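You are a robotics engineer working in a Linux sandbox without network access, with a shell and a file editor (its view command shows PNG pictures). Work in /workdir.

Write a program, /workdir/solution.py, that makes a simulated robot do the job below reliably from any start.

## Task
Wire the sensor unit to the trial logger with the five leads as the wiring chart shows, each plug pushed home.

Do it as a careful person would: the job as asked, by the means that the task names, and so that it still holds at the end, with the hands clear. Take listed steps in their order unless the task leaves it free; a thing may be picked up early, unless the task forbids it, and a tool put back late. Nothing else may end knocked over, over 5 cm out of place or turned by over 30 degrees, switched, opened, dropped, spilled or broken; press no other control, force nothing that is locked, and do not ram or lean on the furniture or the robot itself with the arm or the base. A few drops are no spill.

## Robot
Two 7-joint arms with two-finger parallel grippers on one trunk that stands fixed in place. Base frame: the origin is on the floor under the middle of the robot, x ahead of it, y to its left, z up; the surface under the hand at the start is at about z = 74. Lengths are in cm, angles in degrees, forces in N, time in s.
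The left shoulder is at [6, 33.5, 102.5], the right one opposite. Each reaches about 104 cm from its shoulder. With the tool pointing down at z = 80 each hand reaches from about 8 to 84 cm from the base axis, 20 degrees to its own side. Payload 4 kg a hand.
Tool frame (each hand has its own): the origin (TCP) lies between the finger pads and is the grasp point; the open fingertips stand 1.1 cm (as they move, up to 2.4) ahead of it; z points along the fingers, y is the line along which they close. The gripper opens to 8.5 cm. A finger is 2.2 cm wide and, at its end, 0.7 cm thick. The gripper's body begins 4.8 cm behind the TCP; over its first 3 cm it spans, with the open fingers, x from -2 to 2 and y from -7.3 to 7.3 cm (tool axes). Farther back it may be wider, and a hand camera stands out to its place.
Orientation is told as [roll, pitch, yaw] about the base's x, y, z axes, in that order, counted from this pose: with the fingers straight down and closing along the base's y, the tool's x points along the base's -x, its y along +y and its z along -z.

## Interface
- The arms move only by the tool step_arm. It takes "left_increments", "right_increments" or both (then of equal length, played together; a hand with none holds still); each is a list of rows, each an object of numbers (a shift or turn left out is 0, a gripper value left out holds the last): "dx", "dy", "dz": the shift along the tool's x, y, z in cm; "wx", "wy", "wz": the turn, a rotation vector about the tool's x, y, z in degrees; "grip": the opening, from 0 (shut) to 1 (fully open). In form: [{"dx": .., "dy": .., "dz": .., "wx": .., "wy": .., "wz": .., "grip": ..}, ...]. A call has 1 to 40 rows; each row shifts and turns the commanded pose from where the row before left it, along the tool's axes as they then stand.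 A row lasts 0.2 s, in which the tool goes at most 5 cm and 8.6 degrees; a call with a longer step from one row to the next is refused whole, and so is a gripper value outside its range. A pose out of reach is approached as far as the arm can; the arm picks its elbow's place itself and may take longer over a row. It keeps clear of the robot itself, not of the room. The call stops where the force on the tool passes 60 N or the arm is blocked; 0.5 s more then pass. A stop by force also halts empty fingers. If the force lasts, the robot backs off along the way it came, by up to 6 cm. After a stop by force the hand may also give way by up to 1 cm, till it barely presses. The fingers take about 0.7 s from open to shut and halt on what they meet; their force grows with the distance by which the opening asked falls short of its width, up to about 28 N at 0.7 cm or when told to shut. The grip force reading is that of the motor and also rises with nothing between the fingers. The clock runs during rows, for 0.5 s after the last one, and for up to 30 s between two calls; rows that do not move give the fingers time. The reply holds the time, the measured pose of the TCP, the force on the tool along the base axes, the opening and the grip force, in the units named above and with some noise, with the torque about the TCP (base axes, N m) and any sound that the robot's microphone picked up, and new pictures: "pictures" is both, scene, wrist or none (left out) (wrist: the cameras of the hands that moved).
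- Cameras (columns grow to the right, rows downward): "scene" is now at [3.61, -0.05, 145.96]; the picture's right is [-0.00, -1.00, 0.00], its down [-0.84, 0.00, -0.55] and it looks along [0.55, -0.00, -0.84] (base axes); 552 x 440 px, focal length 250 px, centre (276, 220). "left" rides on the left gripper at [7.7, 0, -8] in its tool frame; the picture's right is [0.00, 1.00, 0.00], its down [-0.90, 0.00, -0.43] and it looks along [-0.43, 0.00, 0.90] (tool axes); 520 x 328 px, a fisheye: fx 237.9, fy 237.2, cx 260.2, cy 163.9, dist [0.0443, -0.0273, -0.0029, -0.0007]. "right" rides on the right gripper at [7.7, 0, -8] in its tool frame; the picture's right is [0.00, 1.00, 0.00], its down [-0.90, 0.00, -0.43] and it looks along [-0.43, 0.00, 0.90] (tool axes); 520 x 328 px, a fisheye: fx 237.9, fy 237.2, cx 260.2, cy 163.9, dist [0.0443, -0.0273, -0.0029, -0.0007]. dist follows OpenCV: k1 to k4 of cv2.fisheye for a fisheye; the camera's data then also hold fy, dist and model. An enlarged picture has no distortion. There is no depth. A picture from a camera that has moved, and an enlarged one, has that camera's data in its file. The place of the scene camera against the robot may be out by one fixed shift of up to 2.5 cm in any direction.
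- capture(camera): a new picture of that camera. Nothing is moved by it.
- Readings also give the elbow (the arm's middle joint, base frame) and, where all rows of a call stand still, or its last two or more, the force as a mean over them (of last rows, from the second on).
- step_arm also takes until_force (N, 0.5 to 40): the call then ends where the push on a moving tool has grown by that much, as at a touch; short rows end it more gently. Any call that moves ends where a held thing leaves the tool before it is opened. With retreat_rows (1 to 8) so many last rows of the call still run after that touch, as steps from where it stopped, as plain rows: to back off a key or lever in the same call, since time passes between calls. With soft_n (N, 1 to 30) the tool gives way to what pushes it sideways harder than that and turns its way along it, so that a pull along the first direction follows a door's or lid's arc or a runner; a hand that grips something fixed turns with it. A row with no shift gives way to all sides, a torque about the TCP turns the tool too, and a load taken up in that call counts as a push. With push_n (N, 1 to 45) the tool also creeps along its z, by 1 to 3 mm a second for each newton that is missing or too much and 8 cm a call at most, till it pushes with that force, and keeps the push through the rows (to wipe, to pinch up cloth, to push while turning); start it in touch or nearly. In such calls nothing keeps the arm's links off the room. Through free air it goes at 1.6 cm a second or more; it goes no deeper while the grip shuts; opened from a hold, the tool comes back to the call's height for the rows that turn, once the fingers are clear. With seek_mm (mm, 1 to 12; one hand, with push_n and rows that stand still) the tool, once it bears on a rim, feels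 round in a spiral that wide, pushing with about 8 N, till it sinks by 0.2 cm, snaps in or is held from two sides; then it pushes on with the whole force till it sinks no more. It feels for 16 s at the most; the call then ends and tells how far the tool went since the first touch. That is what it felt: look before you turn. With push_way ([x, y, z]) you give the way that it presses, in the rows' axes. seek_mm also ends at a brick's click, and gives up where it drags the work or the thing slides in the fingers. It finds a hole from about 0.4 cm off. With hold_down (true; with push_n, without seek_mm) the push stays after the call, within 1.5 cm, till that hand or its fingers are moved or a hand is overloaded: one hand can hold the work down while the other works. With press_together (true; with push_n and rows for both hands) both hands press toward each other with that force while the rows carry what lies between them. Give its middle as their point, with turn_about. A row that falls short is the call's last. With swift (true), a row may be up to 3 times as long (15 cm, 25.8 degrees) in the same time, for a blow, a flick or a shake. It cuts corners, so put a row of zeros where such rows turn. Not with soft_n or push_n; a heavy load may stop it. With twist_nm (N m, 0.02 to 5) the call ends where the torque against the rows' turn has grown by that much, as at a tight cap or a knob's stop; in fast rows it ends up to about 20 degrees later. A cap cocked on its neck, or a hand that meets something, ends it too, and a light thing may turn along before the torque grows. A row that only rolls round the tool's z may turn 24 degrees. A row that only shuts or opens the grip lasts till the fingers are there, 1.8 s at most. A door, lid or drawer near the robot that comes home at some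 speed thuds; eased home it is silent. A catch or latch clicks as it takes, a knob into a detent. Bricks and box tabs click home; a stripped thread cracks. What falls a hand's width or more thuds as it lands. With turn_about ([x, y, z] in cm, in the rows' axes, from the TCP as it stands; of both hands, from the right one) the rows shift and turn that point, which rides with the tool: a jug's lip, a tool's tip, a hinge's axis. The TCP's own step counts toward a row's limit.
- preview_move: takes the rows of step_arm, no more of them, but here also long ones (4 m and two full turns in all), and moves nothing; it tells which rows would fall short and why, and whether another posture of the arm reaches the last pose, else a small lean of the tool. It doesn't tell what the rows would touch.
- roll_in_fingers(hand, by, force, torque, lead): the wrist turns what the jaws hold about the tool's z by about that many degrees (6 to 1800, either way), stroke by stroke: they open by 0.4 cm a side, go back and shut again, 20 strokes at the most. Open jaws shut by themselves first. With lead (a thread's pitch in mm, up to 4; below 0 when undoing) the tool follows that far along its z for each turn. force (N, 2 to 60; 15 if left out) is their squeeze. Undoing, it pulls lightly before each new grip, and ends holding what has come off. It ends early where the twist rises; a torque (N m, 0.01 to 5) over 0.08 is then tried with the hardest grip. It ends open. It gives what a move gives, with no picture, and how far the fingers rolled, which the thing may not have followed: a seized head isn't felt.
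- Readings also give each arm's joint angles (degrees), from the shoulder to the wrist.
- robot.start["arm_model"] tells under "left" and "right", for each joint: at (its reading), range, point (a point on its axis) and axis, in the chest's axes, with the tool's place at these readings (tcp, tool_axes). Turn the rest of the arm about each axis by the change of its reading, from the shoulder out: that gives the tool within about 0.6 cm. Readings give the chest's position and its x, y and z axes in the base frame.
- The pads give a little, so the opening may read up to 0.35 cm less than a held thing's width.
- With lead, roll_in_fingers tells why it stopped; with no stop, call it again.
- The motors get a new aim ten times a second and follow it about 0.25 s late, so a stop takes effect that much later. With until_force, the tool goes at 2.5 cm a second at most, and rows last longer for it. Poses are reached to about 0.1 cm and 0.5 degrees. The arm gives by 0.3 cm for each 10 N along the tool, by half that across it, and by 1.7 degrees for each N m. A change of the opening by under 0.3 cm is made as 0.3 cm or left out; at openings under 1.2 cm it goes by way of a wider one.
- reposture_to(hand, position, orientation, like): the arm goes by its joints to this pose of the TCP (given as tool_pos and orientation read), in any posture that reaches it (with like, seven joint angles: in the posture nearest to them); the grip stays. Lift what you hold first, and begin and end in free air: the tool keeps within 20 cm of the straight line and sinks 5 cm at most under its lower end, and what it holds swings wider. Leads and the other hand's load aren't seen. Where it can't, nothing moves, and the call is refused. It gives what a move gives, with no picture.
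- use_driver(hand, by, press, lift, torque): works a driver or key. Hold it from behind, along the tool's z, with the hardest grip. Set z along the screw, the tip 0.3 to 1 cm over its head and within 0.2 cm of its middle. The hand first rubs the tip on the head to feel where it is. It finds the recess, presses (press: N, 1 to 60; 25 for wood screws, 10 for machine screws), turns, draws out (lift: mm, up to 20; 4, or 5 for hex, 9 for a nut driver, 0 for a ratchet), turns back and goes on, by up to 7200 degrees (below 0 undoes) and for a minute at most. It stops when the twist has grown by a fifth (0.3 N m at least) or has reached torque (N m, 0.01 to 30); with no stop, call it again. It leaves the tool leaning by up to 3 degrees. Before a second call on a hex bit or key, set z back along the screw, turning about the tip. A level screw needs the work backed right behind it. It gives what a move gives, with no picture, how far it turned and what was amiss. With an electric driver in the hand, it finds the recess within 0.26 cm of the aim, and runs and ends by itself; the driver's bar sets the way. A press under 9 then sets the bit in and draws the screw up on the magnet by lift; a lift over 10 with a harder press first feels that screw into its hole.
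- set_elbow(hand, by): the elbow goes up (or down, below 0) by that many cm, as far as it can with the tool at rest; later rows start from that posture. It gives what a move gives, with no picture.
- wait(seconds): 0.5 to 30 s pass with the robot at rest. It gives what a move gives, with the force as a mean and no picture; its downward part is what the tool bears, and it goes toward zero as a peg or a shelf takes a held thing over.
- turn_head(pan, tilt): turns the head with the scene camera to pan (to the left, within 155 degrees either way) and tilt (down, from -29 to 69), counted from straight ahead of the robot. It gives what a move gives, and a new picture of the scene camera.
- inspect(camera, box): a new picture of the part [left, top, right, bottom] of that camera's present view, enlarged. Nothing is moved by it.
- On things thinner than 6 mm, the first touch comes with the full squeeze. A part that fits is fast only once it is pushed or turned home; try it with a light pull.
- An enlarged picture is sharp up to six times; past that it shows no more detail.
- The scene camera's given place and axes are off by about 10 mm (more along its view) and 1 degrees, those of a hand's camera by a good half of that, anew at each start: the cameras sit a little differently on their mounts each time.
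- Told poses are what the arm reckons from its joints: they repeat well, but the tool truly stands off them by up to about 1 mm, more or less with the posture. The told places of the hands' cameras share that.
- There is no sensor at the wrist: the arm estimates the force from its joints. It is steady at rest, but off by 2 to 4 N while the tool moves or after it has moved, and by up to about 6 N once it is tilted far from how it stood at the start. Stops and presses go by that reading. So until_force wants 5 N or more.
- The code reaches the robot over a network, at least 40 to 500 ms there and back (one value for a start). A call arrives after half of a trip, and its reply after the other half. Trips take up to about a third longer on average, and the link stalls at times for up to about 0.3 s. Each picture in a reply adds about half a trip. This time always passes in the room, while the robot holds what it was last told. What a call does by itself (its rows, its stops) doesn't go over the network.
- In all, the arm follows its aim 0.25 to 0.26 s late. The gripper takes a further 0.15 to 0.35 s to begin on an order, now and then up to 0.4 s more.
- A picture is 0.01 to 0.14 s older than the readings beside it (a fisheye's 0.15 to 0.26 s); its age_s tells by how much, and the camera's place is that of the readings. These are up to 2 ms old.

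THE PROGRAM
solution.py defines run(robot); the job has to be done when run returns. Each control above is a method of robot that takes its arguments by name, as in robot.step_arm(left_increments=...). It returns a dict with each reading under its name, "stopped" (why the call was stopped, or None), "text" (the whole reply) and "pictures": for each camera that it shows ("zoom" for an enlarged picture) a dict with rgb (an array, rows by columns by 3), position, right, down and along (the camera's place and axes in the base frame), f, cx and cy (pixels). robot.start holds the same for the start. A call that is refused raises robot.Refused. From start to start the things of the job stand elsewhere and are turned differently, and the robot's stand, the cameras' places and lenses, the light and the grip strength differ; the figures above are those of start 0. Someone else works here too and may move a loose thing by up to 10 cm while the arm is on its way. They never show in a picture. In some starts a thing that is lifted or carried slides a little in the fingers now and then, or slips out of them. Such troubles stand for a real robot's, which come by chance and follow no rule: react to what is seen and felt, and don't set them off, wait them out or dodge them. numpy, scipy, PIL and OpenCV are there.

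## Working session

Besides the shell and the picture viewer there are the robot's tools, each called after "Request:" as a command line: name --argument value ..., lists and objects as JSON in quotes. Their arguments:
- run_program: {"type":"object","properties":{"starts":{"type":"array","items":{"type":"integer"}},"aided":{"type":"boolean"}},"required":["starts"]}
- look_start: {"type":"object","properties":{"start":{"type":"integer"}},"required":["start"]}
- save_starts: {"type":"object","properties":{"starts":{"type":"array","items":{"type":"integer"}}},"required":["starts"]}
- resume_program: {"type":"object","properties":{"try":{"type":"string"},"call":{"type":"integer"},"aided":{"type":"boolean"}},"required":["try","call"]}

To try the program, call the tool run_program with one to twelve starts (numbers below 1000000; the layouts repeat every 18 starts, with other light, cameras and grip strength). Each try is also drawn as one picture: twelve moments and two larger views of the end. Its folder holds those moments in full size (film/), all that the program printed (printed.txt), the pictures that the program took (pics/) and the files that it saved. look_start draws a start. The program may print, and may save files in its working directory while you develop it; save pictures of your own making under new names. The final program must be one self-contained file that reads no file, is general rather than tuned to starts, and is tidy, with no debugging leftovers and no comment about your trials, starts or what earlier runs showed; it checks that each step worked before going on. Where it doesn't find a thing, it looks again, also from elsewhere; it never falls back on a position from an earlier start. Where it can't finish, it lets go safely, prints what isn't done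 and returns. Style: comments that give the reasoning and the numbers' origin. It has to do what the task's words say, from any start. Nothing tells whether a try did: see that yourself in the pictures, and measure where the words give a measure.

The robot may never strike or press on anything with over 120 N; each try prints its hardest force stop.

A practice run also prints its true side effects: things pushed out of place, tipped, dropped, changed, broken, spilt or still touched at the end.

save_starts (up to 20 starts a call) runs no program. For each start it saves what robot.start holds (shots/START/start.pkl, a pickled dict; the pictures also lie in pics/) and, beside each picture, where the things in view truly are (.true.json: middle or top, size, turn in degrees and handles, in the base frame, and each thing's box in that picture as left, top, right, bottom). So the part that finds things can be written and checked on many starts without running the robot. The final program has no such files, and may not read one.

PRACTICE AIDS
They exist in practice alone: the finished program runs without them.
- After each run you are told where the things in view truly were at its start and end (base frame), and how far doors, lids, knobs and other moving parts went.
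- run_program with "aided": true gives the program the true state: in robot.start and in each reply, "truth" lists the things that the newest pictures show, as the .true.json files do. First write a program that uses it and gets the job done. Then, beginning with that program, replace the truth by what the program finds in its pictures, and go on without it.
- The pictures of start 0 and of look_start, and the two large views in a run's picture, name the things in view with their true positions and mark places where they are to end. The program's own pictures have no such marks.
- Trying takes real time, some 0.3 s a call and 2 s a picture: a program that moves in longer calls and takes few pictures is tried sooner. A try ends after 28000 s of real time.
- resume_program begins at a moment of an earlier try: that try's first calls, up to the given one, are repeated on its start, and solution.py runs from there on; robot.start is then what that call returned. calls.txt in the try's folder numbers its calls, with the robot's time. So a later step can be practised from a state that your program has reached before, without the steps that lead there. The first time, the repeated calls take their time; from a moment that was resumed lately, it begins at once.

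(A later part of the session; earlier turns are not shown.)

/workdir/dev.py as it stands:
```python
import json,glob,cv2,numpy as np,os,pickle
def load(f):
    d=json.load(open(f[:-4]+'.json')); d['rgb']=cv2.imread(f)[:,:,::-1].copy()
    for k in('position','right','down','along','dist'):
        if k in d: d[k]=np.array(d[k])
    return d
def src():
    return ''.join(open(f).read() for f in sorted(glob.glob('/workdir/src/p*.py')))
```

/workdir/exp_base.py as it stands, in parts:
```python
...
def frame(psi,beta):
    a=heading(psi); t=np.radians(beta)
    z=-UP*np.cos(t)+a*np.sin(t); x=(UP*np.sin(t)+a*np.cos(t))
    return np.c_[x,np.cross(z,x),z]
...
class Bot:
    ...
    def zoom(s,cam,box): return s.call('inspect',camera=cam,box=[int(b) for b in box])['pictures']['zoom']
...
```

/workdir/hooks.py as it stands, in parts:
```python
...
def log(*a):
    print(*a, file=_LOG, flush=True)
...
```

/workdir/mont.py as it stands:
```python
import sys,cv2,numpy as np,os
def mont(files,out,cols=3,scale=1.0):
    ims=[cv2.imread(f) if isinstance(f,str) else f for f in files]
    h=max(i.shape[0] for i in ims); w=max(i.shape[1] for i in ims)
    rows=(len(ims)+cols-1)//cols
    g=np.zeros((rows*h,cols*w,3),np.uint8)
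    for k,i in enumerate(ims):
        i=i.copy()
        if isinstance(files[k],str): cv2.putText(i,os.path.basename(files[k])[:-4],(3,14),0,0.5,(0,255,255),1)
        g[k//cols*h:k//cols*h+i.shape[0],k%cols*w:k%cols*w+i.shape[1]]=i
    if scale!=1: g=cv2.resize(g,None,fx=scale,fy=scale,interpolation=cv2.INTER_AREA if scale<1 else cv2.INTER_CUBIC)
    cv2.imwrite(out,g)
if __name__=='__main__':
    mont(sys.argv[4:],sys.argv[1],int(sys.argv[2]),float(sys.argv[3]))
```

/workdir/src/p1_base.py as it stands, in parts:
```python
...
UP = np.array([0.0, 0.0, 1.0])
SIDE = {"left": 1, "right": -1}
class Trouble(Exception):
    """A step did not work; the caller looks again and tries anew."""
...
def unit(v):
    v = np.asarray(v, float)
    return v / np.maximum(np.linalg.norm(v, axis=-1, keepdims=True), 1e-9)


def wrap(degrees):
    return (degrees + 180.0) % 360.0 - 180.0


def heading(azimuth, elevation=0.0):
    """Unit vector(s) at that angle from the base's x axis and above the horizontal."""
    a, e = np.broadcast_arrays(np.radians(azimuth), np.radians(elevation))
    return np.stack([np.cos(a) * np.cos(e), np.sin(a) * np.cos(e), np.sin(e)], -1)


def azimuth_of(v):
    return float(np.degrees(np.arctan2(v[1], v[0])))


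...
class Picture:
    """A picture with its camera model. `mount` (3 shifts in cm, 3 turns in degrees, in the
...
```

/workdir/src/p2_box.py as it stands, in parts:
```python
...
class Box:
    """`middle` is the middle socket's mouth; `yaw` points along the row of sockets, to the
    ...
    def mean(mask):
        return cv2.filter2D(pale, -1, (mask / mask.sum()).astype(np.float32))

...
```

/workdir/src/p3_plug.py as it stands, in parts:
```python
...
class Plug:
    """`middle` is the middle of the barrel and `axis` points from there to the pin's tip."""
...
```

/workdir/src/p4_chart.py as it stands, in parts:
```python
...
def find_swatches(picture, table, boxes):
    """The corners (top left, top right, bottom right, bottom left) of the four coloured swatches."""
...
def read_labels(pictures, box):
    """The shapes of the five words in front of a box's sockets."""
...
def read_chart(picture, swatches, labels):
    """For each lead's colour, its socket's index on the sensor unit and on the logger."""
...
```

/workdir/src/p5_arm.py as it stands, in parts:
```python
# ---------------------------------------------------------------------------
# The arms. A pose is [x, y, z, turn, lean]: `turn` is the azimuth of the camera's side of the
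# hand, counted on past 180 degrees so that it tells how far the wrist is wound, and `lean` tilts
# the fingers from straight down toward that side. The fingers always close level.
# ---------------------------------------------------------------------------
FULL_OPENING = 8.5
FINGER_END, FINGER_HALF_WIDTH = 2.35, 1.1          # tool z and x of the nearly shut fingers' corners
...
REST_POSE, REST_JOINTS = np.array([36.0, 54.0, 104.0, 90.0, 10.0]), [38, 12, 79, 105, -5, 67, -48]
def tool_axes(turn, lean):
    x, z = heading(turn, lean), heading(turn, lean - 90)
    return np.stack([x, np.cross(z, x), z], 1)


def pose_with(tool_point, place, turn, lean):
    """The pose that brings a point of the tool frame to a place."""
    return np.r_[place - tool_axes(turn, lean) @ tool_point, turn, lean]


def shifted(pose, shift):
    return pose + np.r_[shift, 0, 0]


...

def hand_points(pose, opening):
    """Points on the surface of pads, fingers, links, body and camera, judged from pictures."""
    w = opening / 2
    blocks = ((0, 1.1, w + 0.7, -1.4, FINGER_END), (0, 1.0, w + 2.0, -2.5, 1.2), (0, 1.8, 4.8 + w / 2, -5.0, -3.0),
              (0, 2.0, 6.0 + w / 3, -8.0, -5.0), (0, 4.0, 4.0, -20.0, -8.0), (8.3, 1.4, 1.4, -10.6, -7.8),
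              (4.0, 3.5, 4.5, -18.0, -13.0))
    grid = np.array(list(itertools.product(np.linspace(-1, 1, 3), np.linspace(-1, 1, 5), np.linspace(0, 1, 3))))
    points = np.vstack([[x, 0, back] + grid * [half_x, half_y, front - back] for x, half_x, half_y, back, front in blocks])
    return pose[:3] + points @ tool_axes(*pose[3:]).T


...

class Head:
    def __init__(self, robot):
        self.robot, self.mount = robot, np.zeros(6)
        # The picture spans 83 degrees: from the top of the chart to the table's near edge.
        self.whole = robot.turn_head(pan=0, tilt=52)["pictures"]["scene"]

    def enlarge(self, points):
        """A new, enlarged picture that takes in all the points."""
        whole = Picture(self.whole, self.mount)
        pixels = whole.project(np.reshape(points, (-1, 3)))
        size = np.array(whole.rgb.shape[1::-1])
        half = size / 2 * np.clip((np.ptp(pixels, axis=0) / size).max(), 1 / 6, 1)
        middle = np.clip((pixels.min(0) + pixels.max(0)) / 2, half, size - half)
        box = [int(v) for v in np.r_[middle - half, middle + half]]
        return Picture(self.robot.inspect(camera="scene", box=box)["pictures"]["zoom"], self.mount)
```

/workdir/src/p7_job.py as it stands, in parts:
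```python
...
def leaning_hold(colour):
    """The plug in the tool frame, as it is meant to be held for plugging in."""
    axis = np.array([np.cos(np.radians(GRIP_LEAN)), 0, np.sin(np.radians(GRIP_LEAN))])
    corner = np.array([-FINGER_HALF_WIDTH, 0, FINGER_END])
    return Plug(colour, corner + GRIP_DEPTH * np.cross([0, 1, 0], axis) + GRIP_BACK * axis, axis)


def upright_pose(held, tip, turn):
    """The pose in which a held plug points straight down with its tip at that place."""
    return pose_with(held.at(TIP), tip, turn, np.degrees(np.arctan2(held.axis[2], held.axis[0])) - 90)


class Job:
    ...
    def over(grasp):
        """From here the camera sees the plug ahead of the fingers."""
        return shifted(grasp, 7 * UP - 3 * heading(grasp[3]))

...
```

```bash
cd /workdir && python3 - <<'EOF'
s=open('src/p5_arm.py').read()
i=s.index('def hand_points'); j=s.index('class Head')
s=s[:i]+'''def hand_shape(opening):
    """Points on the hand in the tool frame. Pads, linkage, body, wrist and camera are taken as
    tapering blocks: middle x, half x, z and half y at one end, z and half y at the other."""
    w = opening / 2
    blocks = ((0, 1.1, FINGER_END, w + 0.7, 1.2, w + 0.7), (0, 1.1, 1.2, w + 1.8, -1.7, w + 3.0),
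              (0, 1.3, -1.7, w + 3.0, -6.4, 6.4 + w / 4), (0, 2.0, -4.8, 4.0, -8.0, 6.0), (0, 4.0, -8.0, 4.0, -14.0, 4.0),
              (8.3, 1.4, -7.8, 1.4, -10.6, 1.4), (4.0, 3.5, -13.0, 4.5, -18.0, 4.5), (0, 5.5, -20.0, 5.5, -36.0, 5.5))
    u, v, t = np.array(list(itertools.product((-1, 0, 1), np.linspace(-1, 1, 5), np.linspace(0, 1, 4)))).T
    return np.vstack([np.c_[x + half_x * u, v * (y0 + t * (y1 - y0)), z0 + t * (z1 - z0)]
                      for x, half_x, z0, y0, z1, y1 in blocks])


def between(start, goal, stride, swing):
    """Poses from after `start` to `goal`, at most `stride` cm and `swing` degrees apart."""
    change = goal - start
    count = max(np.linalg.norm(change[:3]) / stride, np.linalg.norm(change[3:]) / swing, 1)
    return np.linspace(start, goal, int(np.ceil(count)) + 1)[1:]


class Linkage:
    """The arm's kinematics, for many postures (rows of seven joint angles) at once. The robot
    picks its own elbow along rows and can run into a joint's end on long ways, so postures are
    chosen here, and long ways are gone by the joints."""

    def __init__(self, model, chest):
        self.zero, self.limits = np.array(model["at"]), np.array(model["range"])
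        self.points, self.axes = np.array(model["point"]) + chest, unit(model["axis"])
        self.tcp, self.tool = np.array(model["tcp"]) + chest, np.array(model["tool_axes"]).T

    def forward(self, postures):
        """The tool's place and axes, and the joints' places and axes."""
        turn, shift = np.tile(np.eye(3), (len(postures), 1, 1)), np.zeros((len(postures), 3))
        points, axes = [], []
        for point, axis, angles in zip(self.points, self.axes, np.radians(postures - self.zero).T):
            points.append(turn @ point + shift)
            axes.append(turn @ axis)
            turn = turn @ Rotation.from_rotvec(angles[:, None] * axis).as_matrix()
            shift = points[-1] - turn @ point
        return turn @ self.tcp + shift, turn @ self.tool, np.stack(points, 1), np.stack(axes, 1)

    def solve(self, postures, pose, rounds):
        """The nearest postures with the tool at a pose, and which of them got there."""
        goal = tool_axes(*pose[3:])
        for _ in range(rounds):
            tcp, tool, points, axes = self.forward(postures)
            # 30 cm, the hand's length, count as much as one radian.
            error = np.c_[(pose[:3] - tcp) / 30, Rotation.from_matrix(goal @ tool.transpose(0, 2, 1)).as_rotvec()]
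            slopes = np.concatenate([np.cross(axes, tcp[:, None] - points) / 30, axes], 2)
            step = slopes @ np.linalg.solve(slopes.transpose(0, 2, 1) @ slopes + 1e-3 * np.eye(6), error[..., None])
            postures = postures + np.degrees(step[..., 0] / np.maximum(np.abs(step).max(1) / 0.6, 1))
        return postures, np.abs(error).max(1) < 0.01

    def strain(self, postures):
        """A cost for being near a joint's end, a stretched wrist or shoulder (where small moves
        of the tool swing the whole arm), the head, or the cords on the table."""
        room = np.minimum(postures - self.limits[:, 0], self.limits[:, 1] - postures)
        room[:, 3] = np.minimum(room[:, 3] - 8, 2.5 * (self.limits[3, 1] - postures[:, 3]))
        elbow = self.forward(postures)[2][:, 3]
        room = np.c_[room, 2 * (np.hypot(elbow[:, 0], elbow[:, 1]) - 25), elbow[:, 2] - 95].min(1)
        stretch = np.maximum(0, 25 - np.abs(postures[:, [1, 5]])).sum(1)
        flipped = postures[:, 1] < 0
        return np.where(room < 4, np.inf, np.maximum(0, 30 - room) ** 2 / 10 + stretch + 30 * flipped)

    def postures(self, way):
        """Postures at the first pose from which rows can lead through the others, with their cost."""
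        seeds = np.random.default_rng(0).uniform([-120, 5, -120, 30, -180, -110, -180],
                                                 [120, 100, 120, 140, 180, 110, 180], (160, 7))
        first, there = self.solve(seeds, way[0], 22)
        first = wrap(first[there])
        first = first[np.isfinite(self.strain(first))] if len(first) else first
        if len(first) == 0:
            return first, np.zeros(0)
        postures, cost = first, self.strain(first)
        for pose in np.vstack([between(a, b, 5, 8) for a, b in itertools.pairwise(way)]):
            postures, there = self.solve(postures, pose, 4)
            cost = np.where(there, np.maximum(cost, self.strain(postures)), np.inf)
        return first[np.isfinite(cost)], cost[np.isfinite(cost)]

    def sweep(self, start, goal, shape):
        """Where the points of a shape in the tool frame pass as the joints go from start to goal."""
        tcp, tool, _, _ = self.forward(np.linspace(start, goal, 15))
        return tcp[:, None] + shape @ tool.transpose(0, 2, 1)


class Arm:
    def __init__(self, robot, hand):
        self.robot, self.hand, self.side = robot, hand, SIDE[hand]
        self.rest_pose = REST_POSE * [1, self.side, 1, self.side, 1]
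        self.linkage = Linkage(robot.start["arm_model"][hand], robot.start["chest position"])
        self.mount = np.zeros(6)
        self.reply = robot.start

    def read(self, name):
        return np.array(self.reply[f"{self.hand}_{name}"])

    @property
    def posture(self):
        return self.read("joint angles")

    @property
    def axes(self):
        return Rotation.from_euler("xyz", self.read("orientation"), degrees=True).as_matrix() * [-1, 1, -1]

    @property
    def pose(self):
        axes = self.axes
        return np.r_[self.read("tool_pos"), azimuth_of(axes[:, 1]) + 90, np.degrees(np.arctan2(axes[2, 0], -axes[2, 2]))]

    def in_room(self, plug):
        """A plug that is given in the tool frame, in the base frame."""
        return Plug(plug.colour, self.read("tool_pos") + self.axes @ plug.middle, self.axes @ plug.axis)

    def in_tool(self, plug):
        return Plug(plug.colour, (plug.middle - self.read("tool_pos")) @ self.axes, plug.axis @ self.axes)

    def play(self, rows, **options):
        self.reply = self.robot.step_arm(**{f"{self.hand}_increments": rows}, **options)

    def move(self, *way, opening=None, stride=4.0, **options):
        """Goes straight through the poses; returns whether the arm was stopped on the way."""
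        pose, axes, rows = self.pose, self.axes, []
        for goal in way:
            goal = np.r_[goal[:3], pose[3] + wrap(goal[3] - pose[3]), goal[4]]
            for new in between(pose, goal, stride, 7.0):
                new_axes = tool_axes(*new[3:])
                turn = Rotation.from_matrix(axes.T @ new_axes).as_rotvec(degrees=True)
                rows.append(dict(zip(("dx", "dy", "dz", "wx", "wy", "wz"), np.r_[(new - pose)[:3] @ axes, turn].tolist())))
                pose, axes = new, new_axes
        if opening is not None:
            rows[0]["grip"] = opening / FULL_OPENING
        for first in range(0, len(rows), 40):
            self.play(rows[first:first + 40], **options)
            if self.reply["stopped"]:
                return True
        return False

    def is_at(self, pose):
        return np.linalg.norm(self.pose[:3] - pose[:3]) < 1.2 and np.abs(wrap(self.pose - pose)[3:]).max() < 4

    def go(self, *way, **options):
        """A move through free air, which has to arrive."""
        if self.move(*way, **options) or not self.is_at(way[-1]):
            raise Trouble(f"the {self.hand} arm did not get where it was sent")

    def swing(self, pose, posture):
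        """A long move, by the joints. Returns whether the arm got there."""
        angles = Rotation.from_matrix(tool_axes(*pose[3:]) * [-1, 1, -1]).as_euler("xyz", degrees=True)
        try:
            self.reply = self.robot.reposture_to(hand=self.hand, position=pose[:3].tolist(),
                                                 orientation=angles.tolist(), like=[float(q) for q in posture])
        except self.robot.Refused:
            return False
        return self.is_at(pose)

    def rest(self):
        """Back to the resting pose and posture. Where the joints find no way, rows take the hand
        aside first and unwind the wrist, whose last joint turns against the hand."""
        for attempt in range(5):
            if self.swing(self.rest_pose, REST_JOINTS) and np.abs(self.posture - REST_JOINTS).max() < 45:
                return
            unwind = self.side * np.clip(self.posture[6] - REST_JOINTS[6], -90, 90) * (attempt > 0)
            self.move(np.r_[self.rest_pose[:3] + [4 * attempt, -4 * self.side, 0], self.pose[3] + unwind, 0])
        self.move(self.rest_pose)

    def grip(self, opening):
        self.play([{"grip": opening / FULL_OPENING}])
        return float(self.read("width"))

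    def picture(self, box=None):
        """A picture from the hand's camera, or an enlarged part. Its place is that of the latest
        readings while the picture is a quarter second older, so the arm first comes to rest."""
        self.play([{}])
        if box is None:
            return Picture(self.robot.capture(camera=self.hand)["pictures"][self.hand], self.mount)
        return Picture(self.robot.inspect(camera=self.hand, box=box)["pictures"]["zoom"], self.mount)


'''+s[j:]
s=s.replace('''`turn` is the azimuth of the camera's side of the
# hand, counted on past 180 degrees so that it tells how far the wrist is wound, and `lean` tilts
# the fingers from straight down toward that side. The fingers always close level.''','''`turn` is the azimuth of the camera's side of the
# hand, and `lean` tilts the fingers from straight down toward that side. They always close level.''')
open('src/p5_arm.py','w').write(s)
EOF
cat > t_plan.py <<'EOF'
from dev import *
exec(src())
import time
st=pickle.load(open('shots/0/start.pkl','rb'))
L={h:Linkage(st['arm_model'][h],st['chest position']) for h in SIDE}
def best(h,way):
    q,c=L[h].postures(way)
    return (c.min(),q[c.argmin()].round().astype(int)) if len(c) else (99,None)
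held=leaning_hold('red'); t=time.time()
print('insert (left arm): rows x, cols y; cells az -22/0/22, back 9 then 4')
for x in (53,60,72):
    for y in (-25,-12,0,15,35):
        out=[]
        for back in (9,4):
            for az in (-22,0,22):
                so=np.array([x,y,78.8]); way=[upright_pose(held,so+back*heading(180+az)+4*UP,180+az),upright_pose(held,so+UP,180+az),upright_pose(held,so-4*UP,180+az)]
                out.append(best('left',way))
        print(x,y,[int(o[0]) for o in out],out[1][1])
print('pick (left arm) az 45 90 120 150 180 -150 -120 -90')
for x in (26,36,46,58):
    for y in (-25,-12,0,15,30,45):
        out=[]
        for az in (45,90,120,150,180,-150,-120,-90):
            g=pose_with(held.middle,np.array([x,y,74.7]),az,50); out.append(best('left',[shifted(g,12*UP),Job.over(g),g]))
        print(x,y,[int(o[0]) for o in out],out[1][1])
print(time.time()-t)
EOF
python3 t_plan.py
```

```text
insert (left arm): rows x, cols y; cells az -22/0/22, back 9 then 4
53 -25 [4, 18, 99, 3, 16, 99] [  48   70  -71   67  -78  -96 -111]
53 -12 [6, 2, 18, 0, 1, 11] [ 35  56 -63  96  91  85  55]
53 0 [65, 11, 2, 31, 3, 0] [ 18  58 -77 118  96  92  47]
53 15 [99, 99, 20, 99, 99, 14] None
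53 35 [99, 99, 99, 99, 99, 99] None
60 -25 [3, 15, 99, 2, 13, 99] [ 46  68 -61  60  96  86  77]
60 -12 [0, 1, 9, 0, 0, 7] [  33   54  -55   91  -90  -75 -116]
60 0 [28, 1, 0, 6, 0, 0] [ 16  49 -62 111  95  72  56]
60 15 [99, 56, 4, 41, 27, 0] [-13  63 -89 131 105  91  60]
60 35 [60, 99, 99, 34, 65, 43] None
72 -25 [8, 99, 99, 7, 99, 99] None
72 -12 [0, 3, 15, 0, 2, 13] [ 33  54 -38  75  80  60  81]
72 0 [0, 0, 1, 0, 0, 0] [ 21  44 -35  96  85  49  74]
72 15 [6, 3, 0, 0, 0, 0] [-12  48 -61 113 103  56  73]
72 35 [3, 17, 5, 0, 1, 0] [-50  64 -85 120 111  62  98]
pick (left arm) az 45 90 120 150 180 -150 -120 -90
26 -25 [99, 99, 99, 99, 99, 6, 3, 25] None
26 -12 [99, 99, 99, 99, 9, 0, 7, 99] None
26 0 [99, 99, 99, 35, 1, 0, 31, 99] None
26 15 [35, 14, 14, 6, 1, 0, 37, 99] [  38   53  -45   98 -144  -99  -11]
26 30 [99, 26, 2, 5, 4, 1, 11, 60] [ 11  60 -71 123  46 102 150]
26 45 [99, 99, 29, 1, 0, 4, 1, 1] None
36 -25 [99, 99, 99, 99, 99, 19, 1, 12] None
36 -12 [99, 99, 99, 99, 99, 4, 0, 36] None
36 0 [57, 99, 99, 99, 31, 1, 0, 64] None
36 15 [15, 14, 25, 42, 13, 1, 0, 54] [  39   51  -28   88 -142  -98    9]
36 30 [99, 1, 2, 5, 18, 2, 0, 12] [  16   46  -42  111 -130  -91    2]
36 45 [99, 39, 0, 1, 13, 23, 2, 0] [ -20   58  -70  127 -112 -107   -5]
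46 -25 [99, 99, 99, 99, 99, 99, 7, 7] None
46 -12 [63, 99, 99, 99, 99, 25, 1, 0] None
46 0 [21, 99, 99, 99, 99, 11, 0, 5] None
46 15 [3, 13, 67, 99, 99, 11, 0, 3] [  41   55  -13   73 -141  -98   27]
46 30 [64, 0, 5, 54, 99, 34, 1, 0] [  24   46  -19   96 -132  -85   24]
46 45 [99, 0, 0, 17, 99, 99, 25, 0] [  -2   43  -30  110 -115  -81   22]
58 -25 [99, 99, 99, 99, 99, 99, 99, 4] None
58 -12 [50, 99, 99, 99, 99, 99, 18, 0] None
58 0 [9, 99, 99, 99, 99, 99, 10, 0] None
58 15 [0, 20, 99, 99, 99, 99, 8, 0] [  47   67   21   45   21   99 -125]
58 30 [8, 2, 99, 99, 99, 99, 29, 1] [  30   54    3   73 -139  -84   46]
58 45 [43, 0, 10, 99, 99, 99, 99, 7] [  14   48    0   86 -128  -72   46]
9.581379413604736
```

```bash
cd /workdir && cat > t_plan2.py <<'EOF'
from dev import *
exec(src())
st=pickle.load(open('shots/0/start.pkl','rb'))
L=Linkage(st['arm_model']['left'],st['chest position'])
print(L.points.round(1).tolist())
def strain(postures):
    room=np.minimum(postures-L.limits[:,0],L.limits[:,1]-postures); room[:,3]*=2.5
    e=L.forward(postures)[2][:,3]
    return np.where((e[:,2]<100)|(postures[:,1]<0),np.inf,100-room.min(1))
L.strain=strain
for lean in (50,60):
  GRIP_LEAN=lean; held=leaning_hold('red')
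  for x,y,az in ((55,16,-7),(56,8,-7),(57,19,-5),(57,27,-5),(57,35,-5),(55,25,15),(55,12,20)):
    so=np.array([x,y,78.8]); way=[upright_pose(held,so+3*heading(180+az)+4*UP,180+az),upright_pose(held,so+UP,180+az),upright_pose(held,so-4*UP,180+az)]
    q,c=L.postures(way); e=L.forward(q)[2][:,3]; out=[]
    for m in (e[:,1]<36,e[:,1]>=36):
        if m.any(): k=np.nonzero(m)[0][c[m].argmin()]; out.append('%d %s e%s'%(100-c[k],q[k].round().astype(int),e[k].round().astype(int)))
    print(lean,x,y,az,' | '.join(out))
EOF
python3 t_plan2.py; python3 - <<'EOF'
import json,glob
for k in range(18):
    t=json.load(open(f'/workdir/shots/{k}/pics/000_scene.true.json')) if glob.glob(f'/workdir/shots/{k}/pics/000_scene.true.json') else json.load(open(glob.glob(f'/workdir/shots/{k}/**/*scene*true.json',recursive=True)[0]))
    t=t if isinstance(t,list) else t.get('things',t)
    print(k,[(x['name'][:6],x['centre'][:2],x['yaw']) for x in t if 'unit' in x['name'] or 'logger' in x['name']],end='; ')
EOF
```

```text
[[6.0, 33.0, 89.6], [6.0, 33.5, 102.5], [14.5, 34.8, 121.7], [22.8, 34.9, 141.0], [40.9, 25.2, 137.6], [50.3, 20.6, 135.8], [50.3, 20.5, 119.0]]
50 55 16 -7 29 [ -5  29 -46 133 113  38  52] e[ 26  36 139] | 30 [-21  60 -87 133 109  79  68] e[ 39  47 124]
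50 56 8 -7 53 [  0  41 -60 123 103  56  60] e[ 33  34 134] | 49 [  -4   48  -70  124  -76  -66 -118] e[ 37  36 131]
50 57 19 -5 32 [ -4  27 -36 132 118  31  50] e[ 25  35 140] | 33 [-26  60 -87 132 110  77  72] e[ 38  50 124]
50 57 27 -5 20 [  -8   22  -20  136  -29  -20 -152] e[ 21  36 142] | 23 [-43  56 -85 135 112  64  79] e[ 30  57 127]
50 57 35 -5 19 [  -5   20    5  137 -146   19  -22] e[ 20  35 142] | 24 [-60  56 -85 135 113  52  91] e[ 22  63 127]
50 55 25 15 32 [ -6  31 -47 132  99  50  46] e[ 27  36 139] | 33 [-18  45 -71 132 100  71  50] e[ 33  43 133]
50 55 12 20 74 [ 45  30  -4 115  69  42  54] e[ 21  18 139]
60 55 16 -7 53 [ -3  25 -39 124  77  27  89] e[ 23  35 141] | 54 [-23  46 -78 123  90  58  83] e[ 33  46 132]
60 56 8 -7 76 [  5  32 -44 115  76  39  85] e[ 28  32 138] | 56 [ -8  47 -71 114  87  60  81] e[ 36  38 132]
60 57 19 -5 56 [ -6  25 -36 122  75  25  94] e[ 23  36 141] | 58 [-25  41 -69 122  88  48  87] e[ 30  45 135]
60 57 27 -5 46 [ -3  19 -14 126  53   8 126] e[ 20  34 142] | 49 [-44  52 -86 125  93  59  96] e[ 29  57 129]
60 57 35 -5 45 [ -10   19   -4  127  -42    7 -127] e[ 19  36 142] | 49 [-58  51 -84 125  90  50 110] e[ 22  61 130]
60 55 25 15 52 [ -7  26 -41 124  75  37  74] e[ 24  36 141] | 54 [-23  39 -69 123  85  58  69] e[ 30  44 135]
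60 55 12 20 83 [ 51  28  12 110  39  34  88] e[ 19  18 140]
0 [('sensor', [71.6, 17.1], -92.0)]; 1 [('sensor', [56.0, 8.2], -97.0)]; 2 [('trial ', [64.4, -6.8], -81.0)]; 3 [('trial ', [59.2, -2.5], -86.0)]; 4 [('sensor', [69.9, 22.3], -85.0)]; 5 [('trial ', [56.4, -2.8], -88.0)]; 6 [('trial ', [67.2, -6.8], -89.0)]; 7 [('sensor', [54.6, 22.1], -83.0)]; 8 [('trial ', [62.7, -9.5], -92.0)]; 9 [('sensor', [60.6, 21.3], -91.0)]; 10 [('trial ', [68.2, -13.0], -94.0)]; 11 [('trial ', [56.5, -6.8], -85.0)]; 12 [('sensor', [56.6, 26.7], -94.0)]; 13 [('sensor', [65.8, 22.6], -84.0)]; 14 [('trial ', [66.3, -13.1], -99.0)]; 15 [('sensor', [62.8, 6.9], -89.0)]; 16 [('trial ', [65.6, -8.6], -77.0)]; 17 [('trial ', [65.0, -17.5], -90.0)]; 
```

```bash
cd /workdir && cat > t_plan3.py <<'EOF'
from dev import *
exec(src())
st=pickle.load(open('shots/0/start.pkl','rb'))
L=Linkage(st['arm_model']['left'],st['chest position'])
for pose in ([36,54,104,110,30],[40,56,102,100,35],[42,54,102,120,25]):
    q,c=L.postures([np.array(pose,float)]*2); e=L.forward(q)[2]
    for k in np.argsort(np.abs(q-[0,48,-45,108,-115,-75,-30]).sum(1))[:3]: print(pose,int(c[k]),q[k].round().astype(int),e[k,3].round(),e[k,5].round())
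EOF
python3 t_plan3.py; python3 mont.py v/a.png 2 1 $(ls runs/013_start1/pics/*zoom.png | tail -2); grep -A8 ">> calibrate \[right" runs/013_start1/log.txt | cut -c1-200; grep "solve_s" runs/013_start1/log.txt | cut -c1-200
```

```text
[36, 54, 104, 110, 30] 9 [ -50   16  -49  103 -139  -81   59] [ 12.  42. 143.] [ 41.  39. 131.]
[36, 54, 104, 110, 30] 11 [ -42   13  -38  104 -142  -78   62] [ 13.  40. 144.] [ 41.  39. 131.]
[36, 54, 104, 110, 30] 8 [ -51   16  -51  103 -139  -81   58] [ 12.  42. 143.] [ 41.  39. 131.]
[40, 56, 102, 100, 35] 3 [ -46   21  -50  105 -128  -78   58] [ 16.  44. 142.] [ 43.  39. 127.]
[40, 56, 102, 100, 35] 6 [ -38   18  -39  105 -132  -74   61] [ 16.  42. 143.] [ 43.  39. 127.]
[40, 56, 102, 100, 35] 2 [ -47   22  -52  105 -128  -79   57] [ 16.  45. 142.] [ 43.  39. 127.]
[42, 54, 102, 120, 25] 0 [ -43   27  -46   91 -140  -86   50] [ 19.  46. 140.] [ 49.  43. 130.]
[42, 54, 102, 120, 25] 0 [ -46   28  -50   91 -138  -88   48] [ 19.  47. 140.] [ 49.  43. 130.]
[42, 54, 102, 120, 25] 0 [ -46   28  -50   91 -138  -88   48] [ 19.  47. 140.] [ 49.  43. 130.]
>> calibrate [right 1]
   #36 preview right every row is in reach
   #37 step t69.6 r [55.78,-13.9,95.08] o25.5,89.9 F[-1.0,-2.2,-1.6] w8.51/0.1 q[58,54,62,64,-20,87,-98] 
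   #39 capture right
  = solve_sightings [[0.07, -0.01, -0.01, -0.07, -0.04, -0.04] [<box [57.66, -17.05, 78.78] -92.5>] 0.04]
   #40 preview right every row is in reach
   #41 step t73.8 r [53.36,-12.71,88.03] o40.2,134.9 F[0.3,-4.2,0.1] w8.51/0.0 q[81,53,61,100,-8,40,-76] 
   #43 capture right
  = solve_sightings [[0.35, -0.13, 0.06, -0.11, -0.27, -0.02] [<box [57.27, -17.2, 78.72] -92.5>] 0.04]
  = solve_sightings [[0.0, 0.0, 0.0, 0.0, 0.0, 0.0] [<box [55.25, 7.29, 78.78] -98.3>] 1.35]
  = solve_sightings [[0.0, 0.0, 0.0, 0.0, 0.0, 0.0] [<box [55.82, -17.22, 78.78] -93.5>] 1.46]
  = solve_sightings [[-0.01, 0.05, -0.59, 0.05, 0.01, -0.05] [<box [55.54, 8.48, 78.6] -97.0>] 0.04]
  = solve_sightings [[0.42, 0.2, -0.68, 0.06, -0.08, -0.07] [<box [56.02, 8.32, 78.68] -97.1>] 0.06]
  = solve_sightings [[0.58, 0.25, -0.61, 0.07, 0.21, -0.07] [<box [56.03, 8.27, 78.61] -97.1>] 0.05]
  = solve_sightings [[0.51, 0.26, -0.65, 0.0, 0.07, -0.08] [<box [56.03, 8.29, 78.65] -97.1>] 0.09]
  = solve_sightings [[0.53, 0.14, -0.77, 0.23, 0.1, -0.16] [<box [56.04, 8.28, 78.77] -97.1>] 0.10]
  = solve_sightings [[0.56, 0.09, -0.81, 0.36, 0.17, -0.17] [<box [56.04, 8.27, 78.8] -97.1>] 0.14]
  = solve_sightings [[0.07, -0.01, -0.01, -0.07, -0.04, -0.04] [<box [57.66, -17.05, 78.78] -92.5>] 0.04]
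  = solve_sightings [[0.35, -0.13, 0.06, -0.11, -0.27, -0.02] [<box [57.27, -17.2, 78.72] -92.5>] 0.04]
  = solve_sightings [[0.33, -0.13, -0.02, -0.1, -0.37, -0.05] [<box [57.24, -17.18, 78.78] -92.5>] 0.07]
  = solve_sightings [[0.3, -0.1, -0.06, -0.16, -0.47, -0.04] [<box [57.23, -17.19, 78.82] -92.5>] 0.06]
  = solve_sightings [[0.31, -0.06, -0.01, -0.27, -0.49, -0.16] [<box [57.22, -17.2, 78.78] -92.6>] 0.14]
  = solve_sightings [[0.32, -0.07, -0.04, -0.24, -0.47, -0.07] [<box [57.22, -17.21, 78.79] -92.5>] 0.14]
  = solve_sightings [[-0.2, -0.46, -2.63, -0.26, 0.35, 1.0] [<box [56.05, 8.26, 78.8] -97.2> <box [57.21, -17.19, 78.78] -92.5>] 0.06]
```

View /workdir/v/a.png

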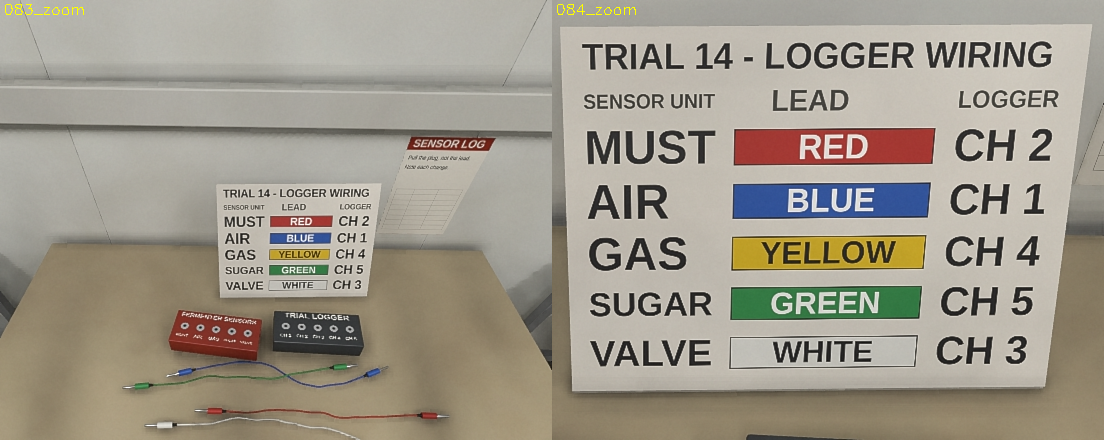

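```bash
cd /workdir && cat > t_c3.py <<'EOF'
from dev import *
exec(src())
from mont import mont
ims=[]
_m=match_words
def match_words(w,l):
    o,k=_m(w,l)
    if o is not None and k>-0.15:
        f=lambda a:np.hstack([cv2.normalize(x.reshape(24,96),None,0,255,cv2.NORM_MINMAX).astype(np.uint8) for x in a])
        ims.append(cv2.cvtColor(np.vstack([f(w),f(l[o])]),8))
        L=(unit(w-np.mean(w,0))@unit(l-l.mean(0)).T)[:,o]; print(np.diag(L).round(2),(L-np.eye(5)*9).max(1).round(2))
    return o,k
run='runs/013_start1'
boxes=[Box([56.04, 8.27, 78.8],-97.1),Box([57.22, -17.21, 78.79],-92.5)]
M=[np.array([0.56, 0.09, -0.81, 0.36, 0.17, -0.17]),np.array([0.32, -0.07, -0.04, -0.24, -0.47, -0.07])]
labs=[read_labels([Picture(load(sorted(glob.glob(run+f'/pics/*_{h}.png'))[1]),m)],b) for h,m,b in zip(SIDE,M,boxes)]
zs=sorted(glob.glob(run+'/pics/*zoom.png'))
ch=Picture(load(zs[-1]),np.zeros(6)); table=np.median(Picture(load(zs[-2]),np.zeros(6)).rgb[300:330,50:150].reshape(-1,3),0)
sw=find_swatches(ch,table,boxes); print(sw)
try: print(read_chart(ch,sw,labs))
except Trouble as e: print(e)
mont(ims,'v/a.png',2,1.6)
EOF
python3 t_c3.py | tr -s ' \n' ' '
```

```text
{'red': array([[183., 130.], [382., 129.], [379., 162.], [182., 163.]]), 'blue': array([[183., 184.], [377., 183.], [374., 216.], [181., 217.]]), 'yellow': array([[181., 237.], [373., 236.], [369., 268.], [180., 268.]]), 'green': array([[180., 288.], [368., 286.], [365., 317.], [179., 318.]])} [0.12 0.32 0.61 0.68 0.45] [ 0.12 0.16 0.05 -0.04 0.01] [ 0.14 0.51 -0.03 0.53 0.35] [-0.04 0.2 0.16 -0.06 0.09] [0.32 0.62 0.69 0.5 0.46] [ 0.08 -0.02 0.03 0. -0.07] [0.6 0.31 0.63 0.41 0.49] [ 0.11 -0.06 -0.08 -0.02 0.05] the chart's words do not match the labels 
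```

View /workdir/v/a.png

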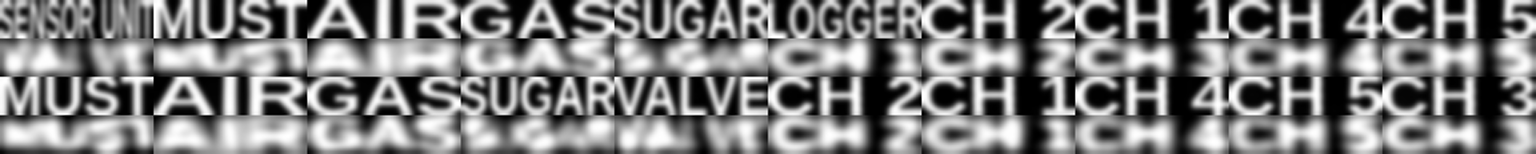

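```bash
cd /workdir && ls runs/013_start0/pics/*zoom.png | sed 's/.*\///' | tr '\n' ' ' | cut -c1-500; python3 - <<'EOF'
import re,glob
from mont import mont
L=open('runs/013_start0/log.txt').read().split('\n')
ns=[int(re.search(r'#(\d+)',l).group(1)) for i,l in enumerate(L) if ' inspect left' in l and 'step' in L[i+1] and 'w2.' in L[i+1]]
print(ns)
# index pictures by order of inspect/capture calls
order=[int(re.search(r'#(\d+)',l).group(1)) for l in L if re.search(r'#\d+ (inspect|capture|turn_head)',l)]
fs=[f for f in sorted(glob.glob('runs/013_start0/pics/*.png')) if '/000_' not in f]
print(len(order),len(fs))
m=dict(zip(order,fs))
mont([m[n] for n in ns]+fs[-3:-1],'v/a.png',3)
EOF
```

```text
012_zoom.png 013_zoom.png 068_zoom.png 069_zoom.png 070_zoom.png 071_zoom.png 072_zoom.png 073_zoom.png 085_zoom.png 094_zoom.png 107_zoom.png 114_zoom.png 115_zoom.png 116_zoom.png 135_zoom.png 143_zoom.png 155_zoom.png 163_zoom.png 164_zoom.png 165_zoom.png 176_zoom.png 183_zoom.png 194_zoom.png 199_zoom.png 200_zoom.png 201_zoom.png 222_zoom.png 223_zoom.png 224_zoom.png 246_zoom.png 247_zoom.png 248_zoom.png 270_zoom.png 271_zoom.png 272_zoom.png 293_zoom.png 294_zoom.png 295_zoom.png 306_zo
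[86, 128, 163, 285]
80 80
```

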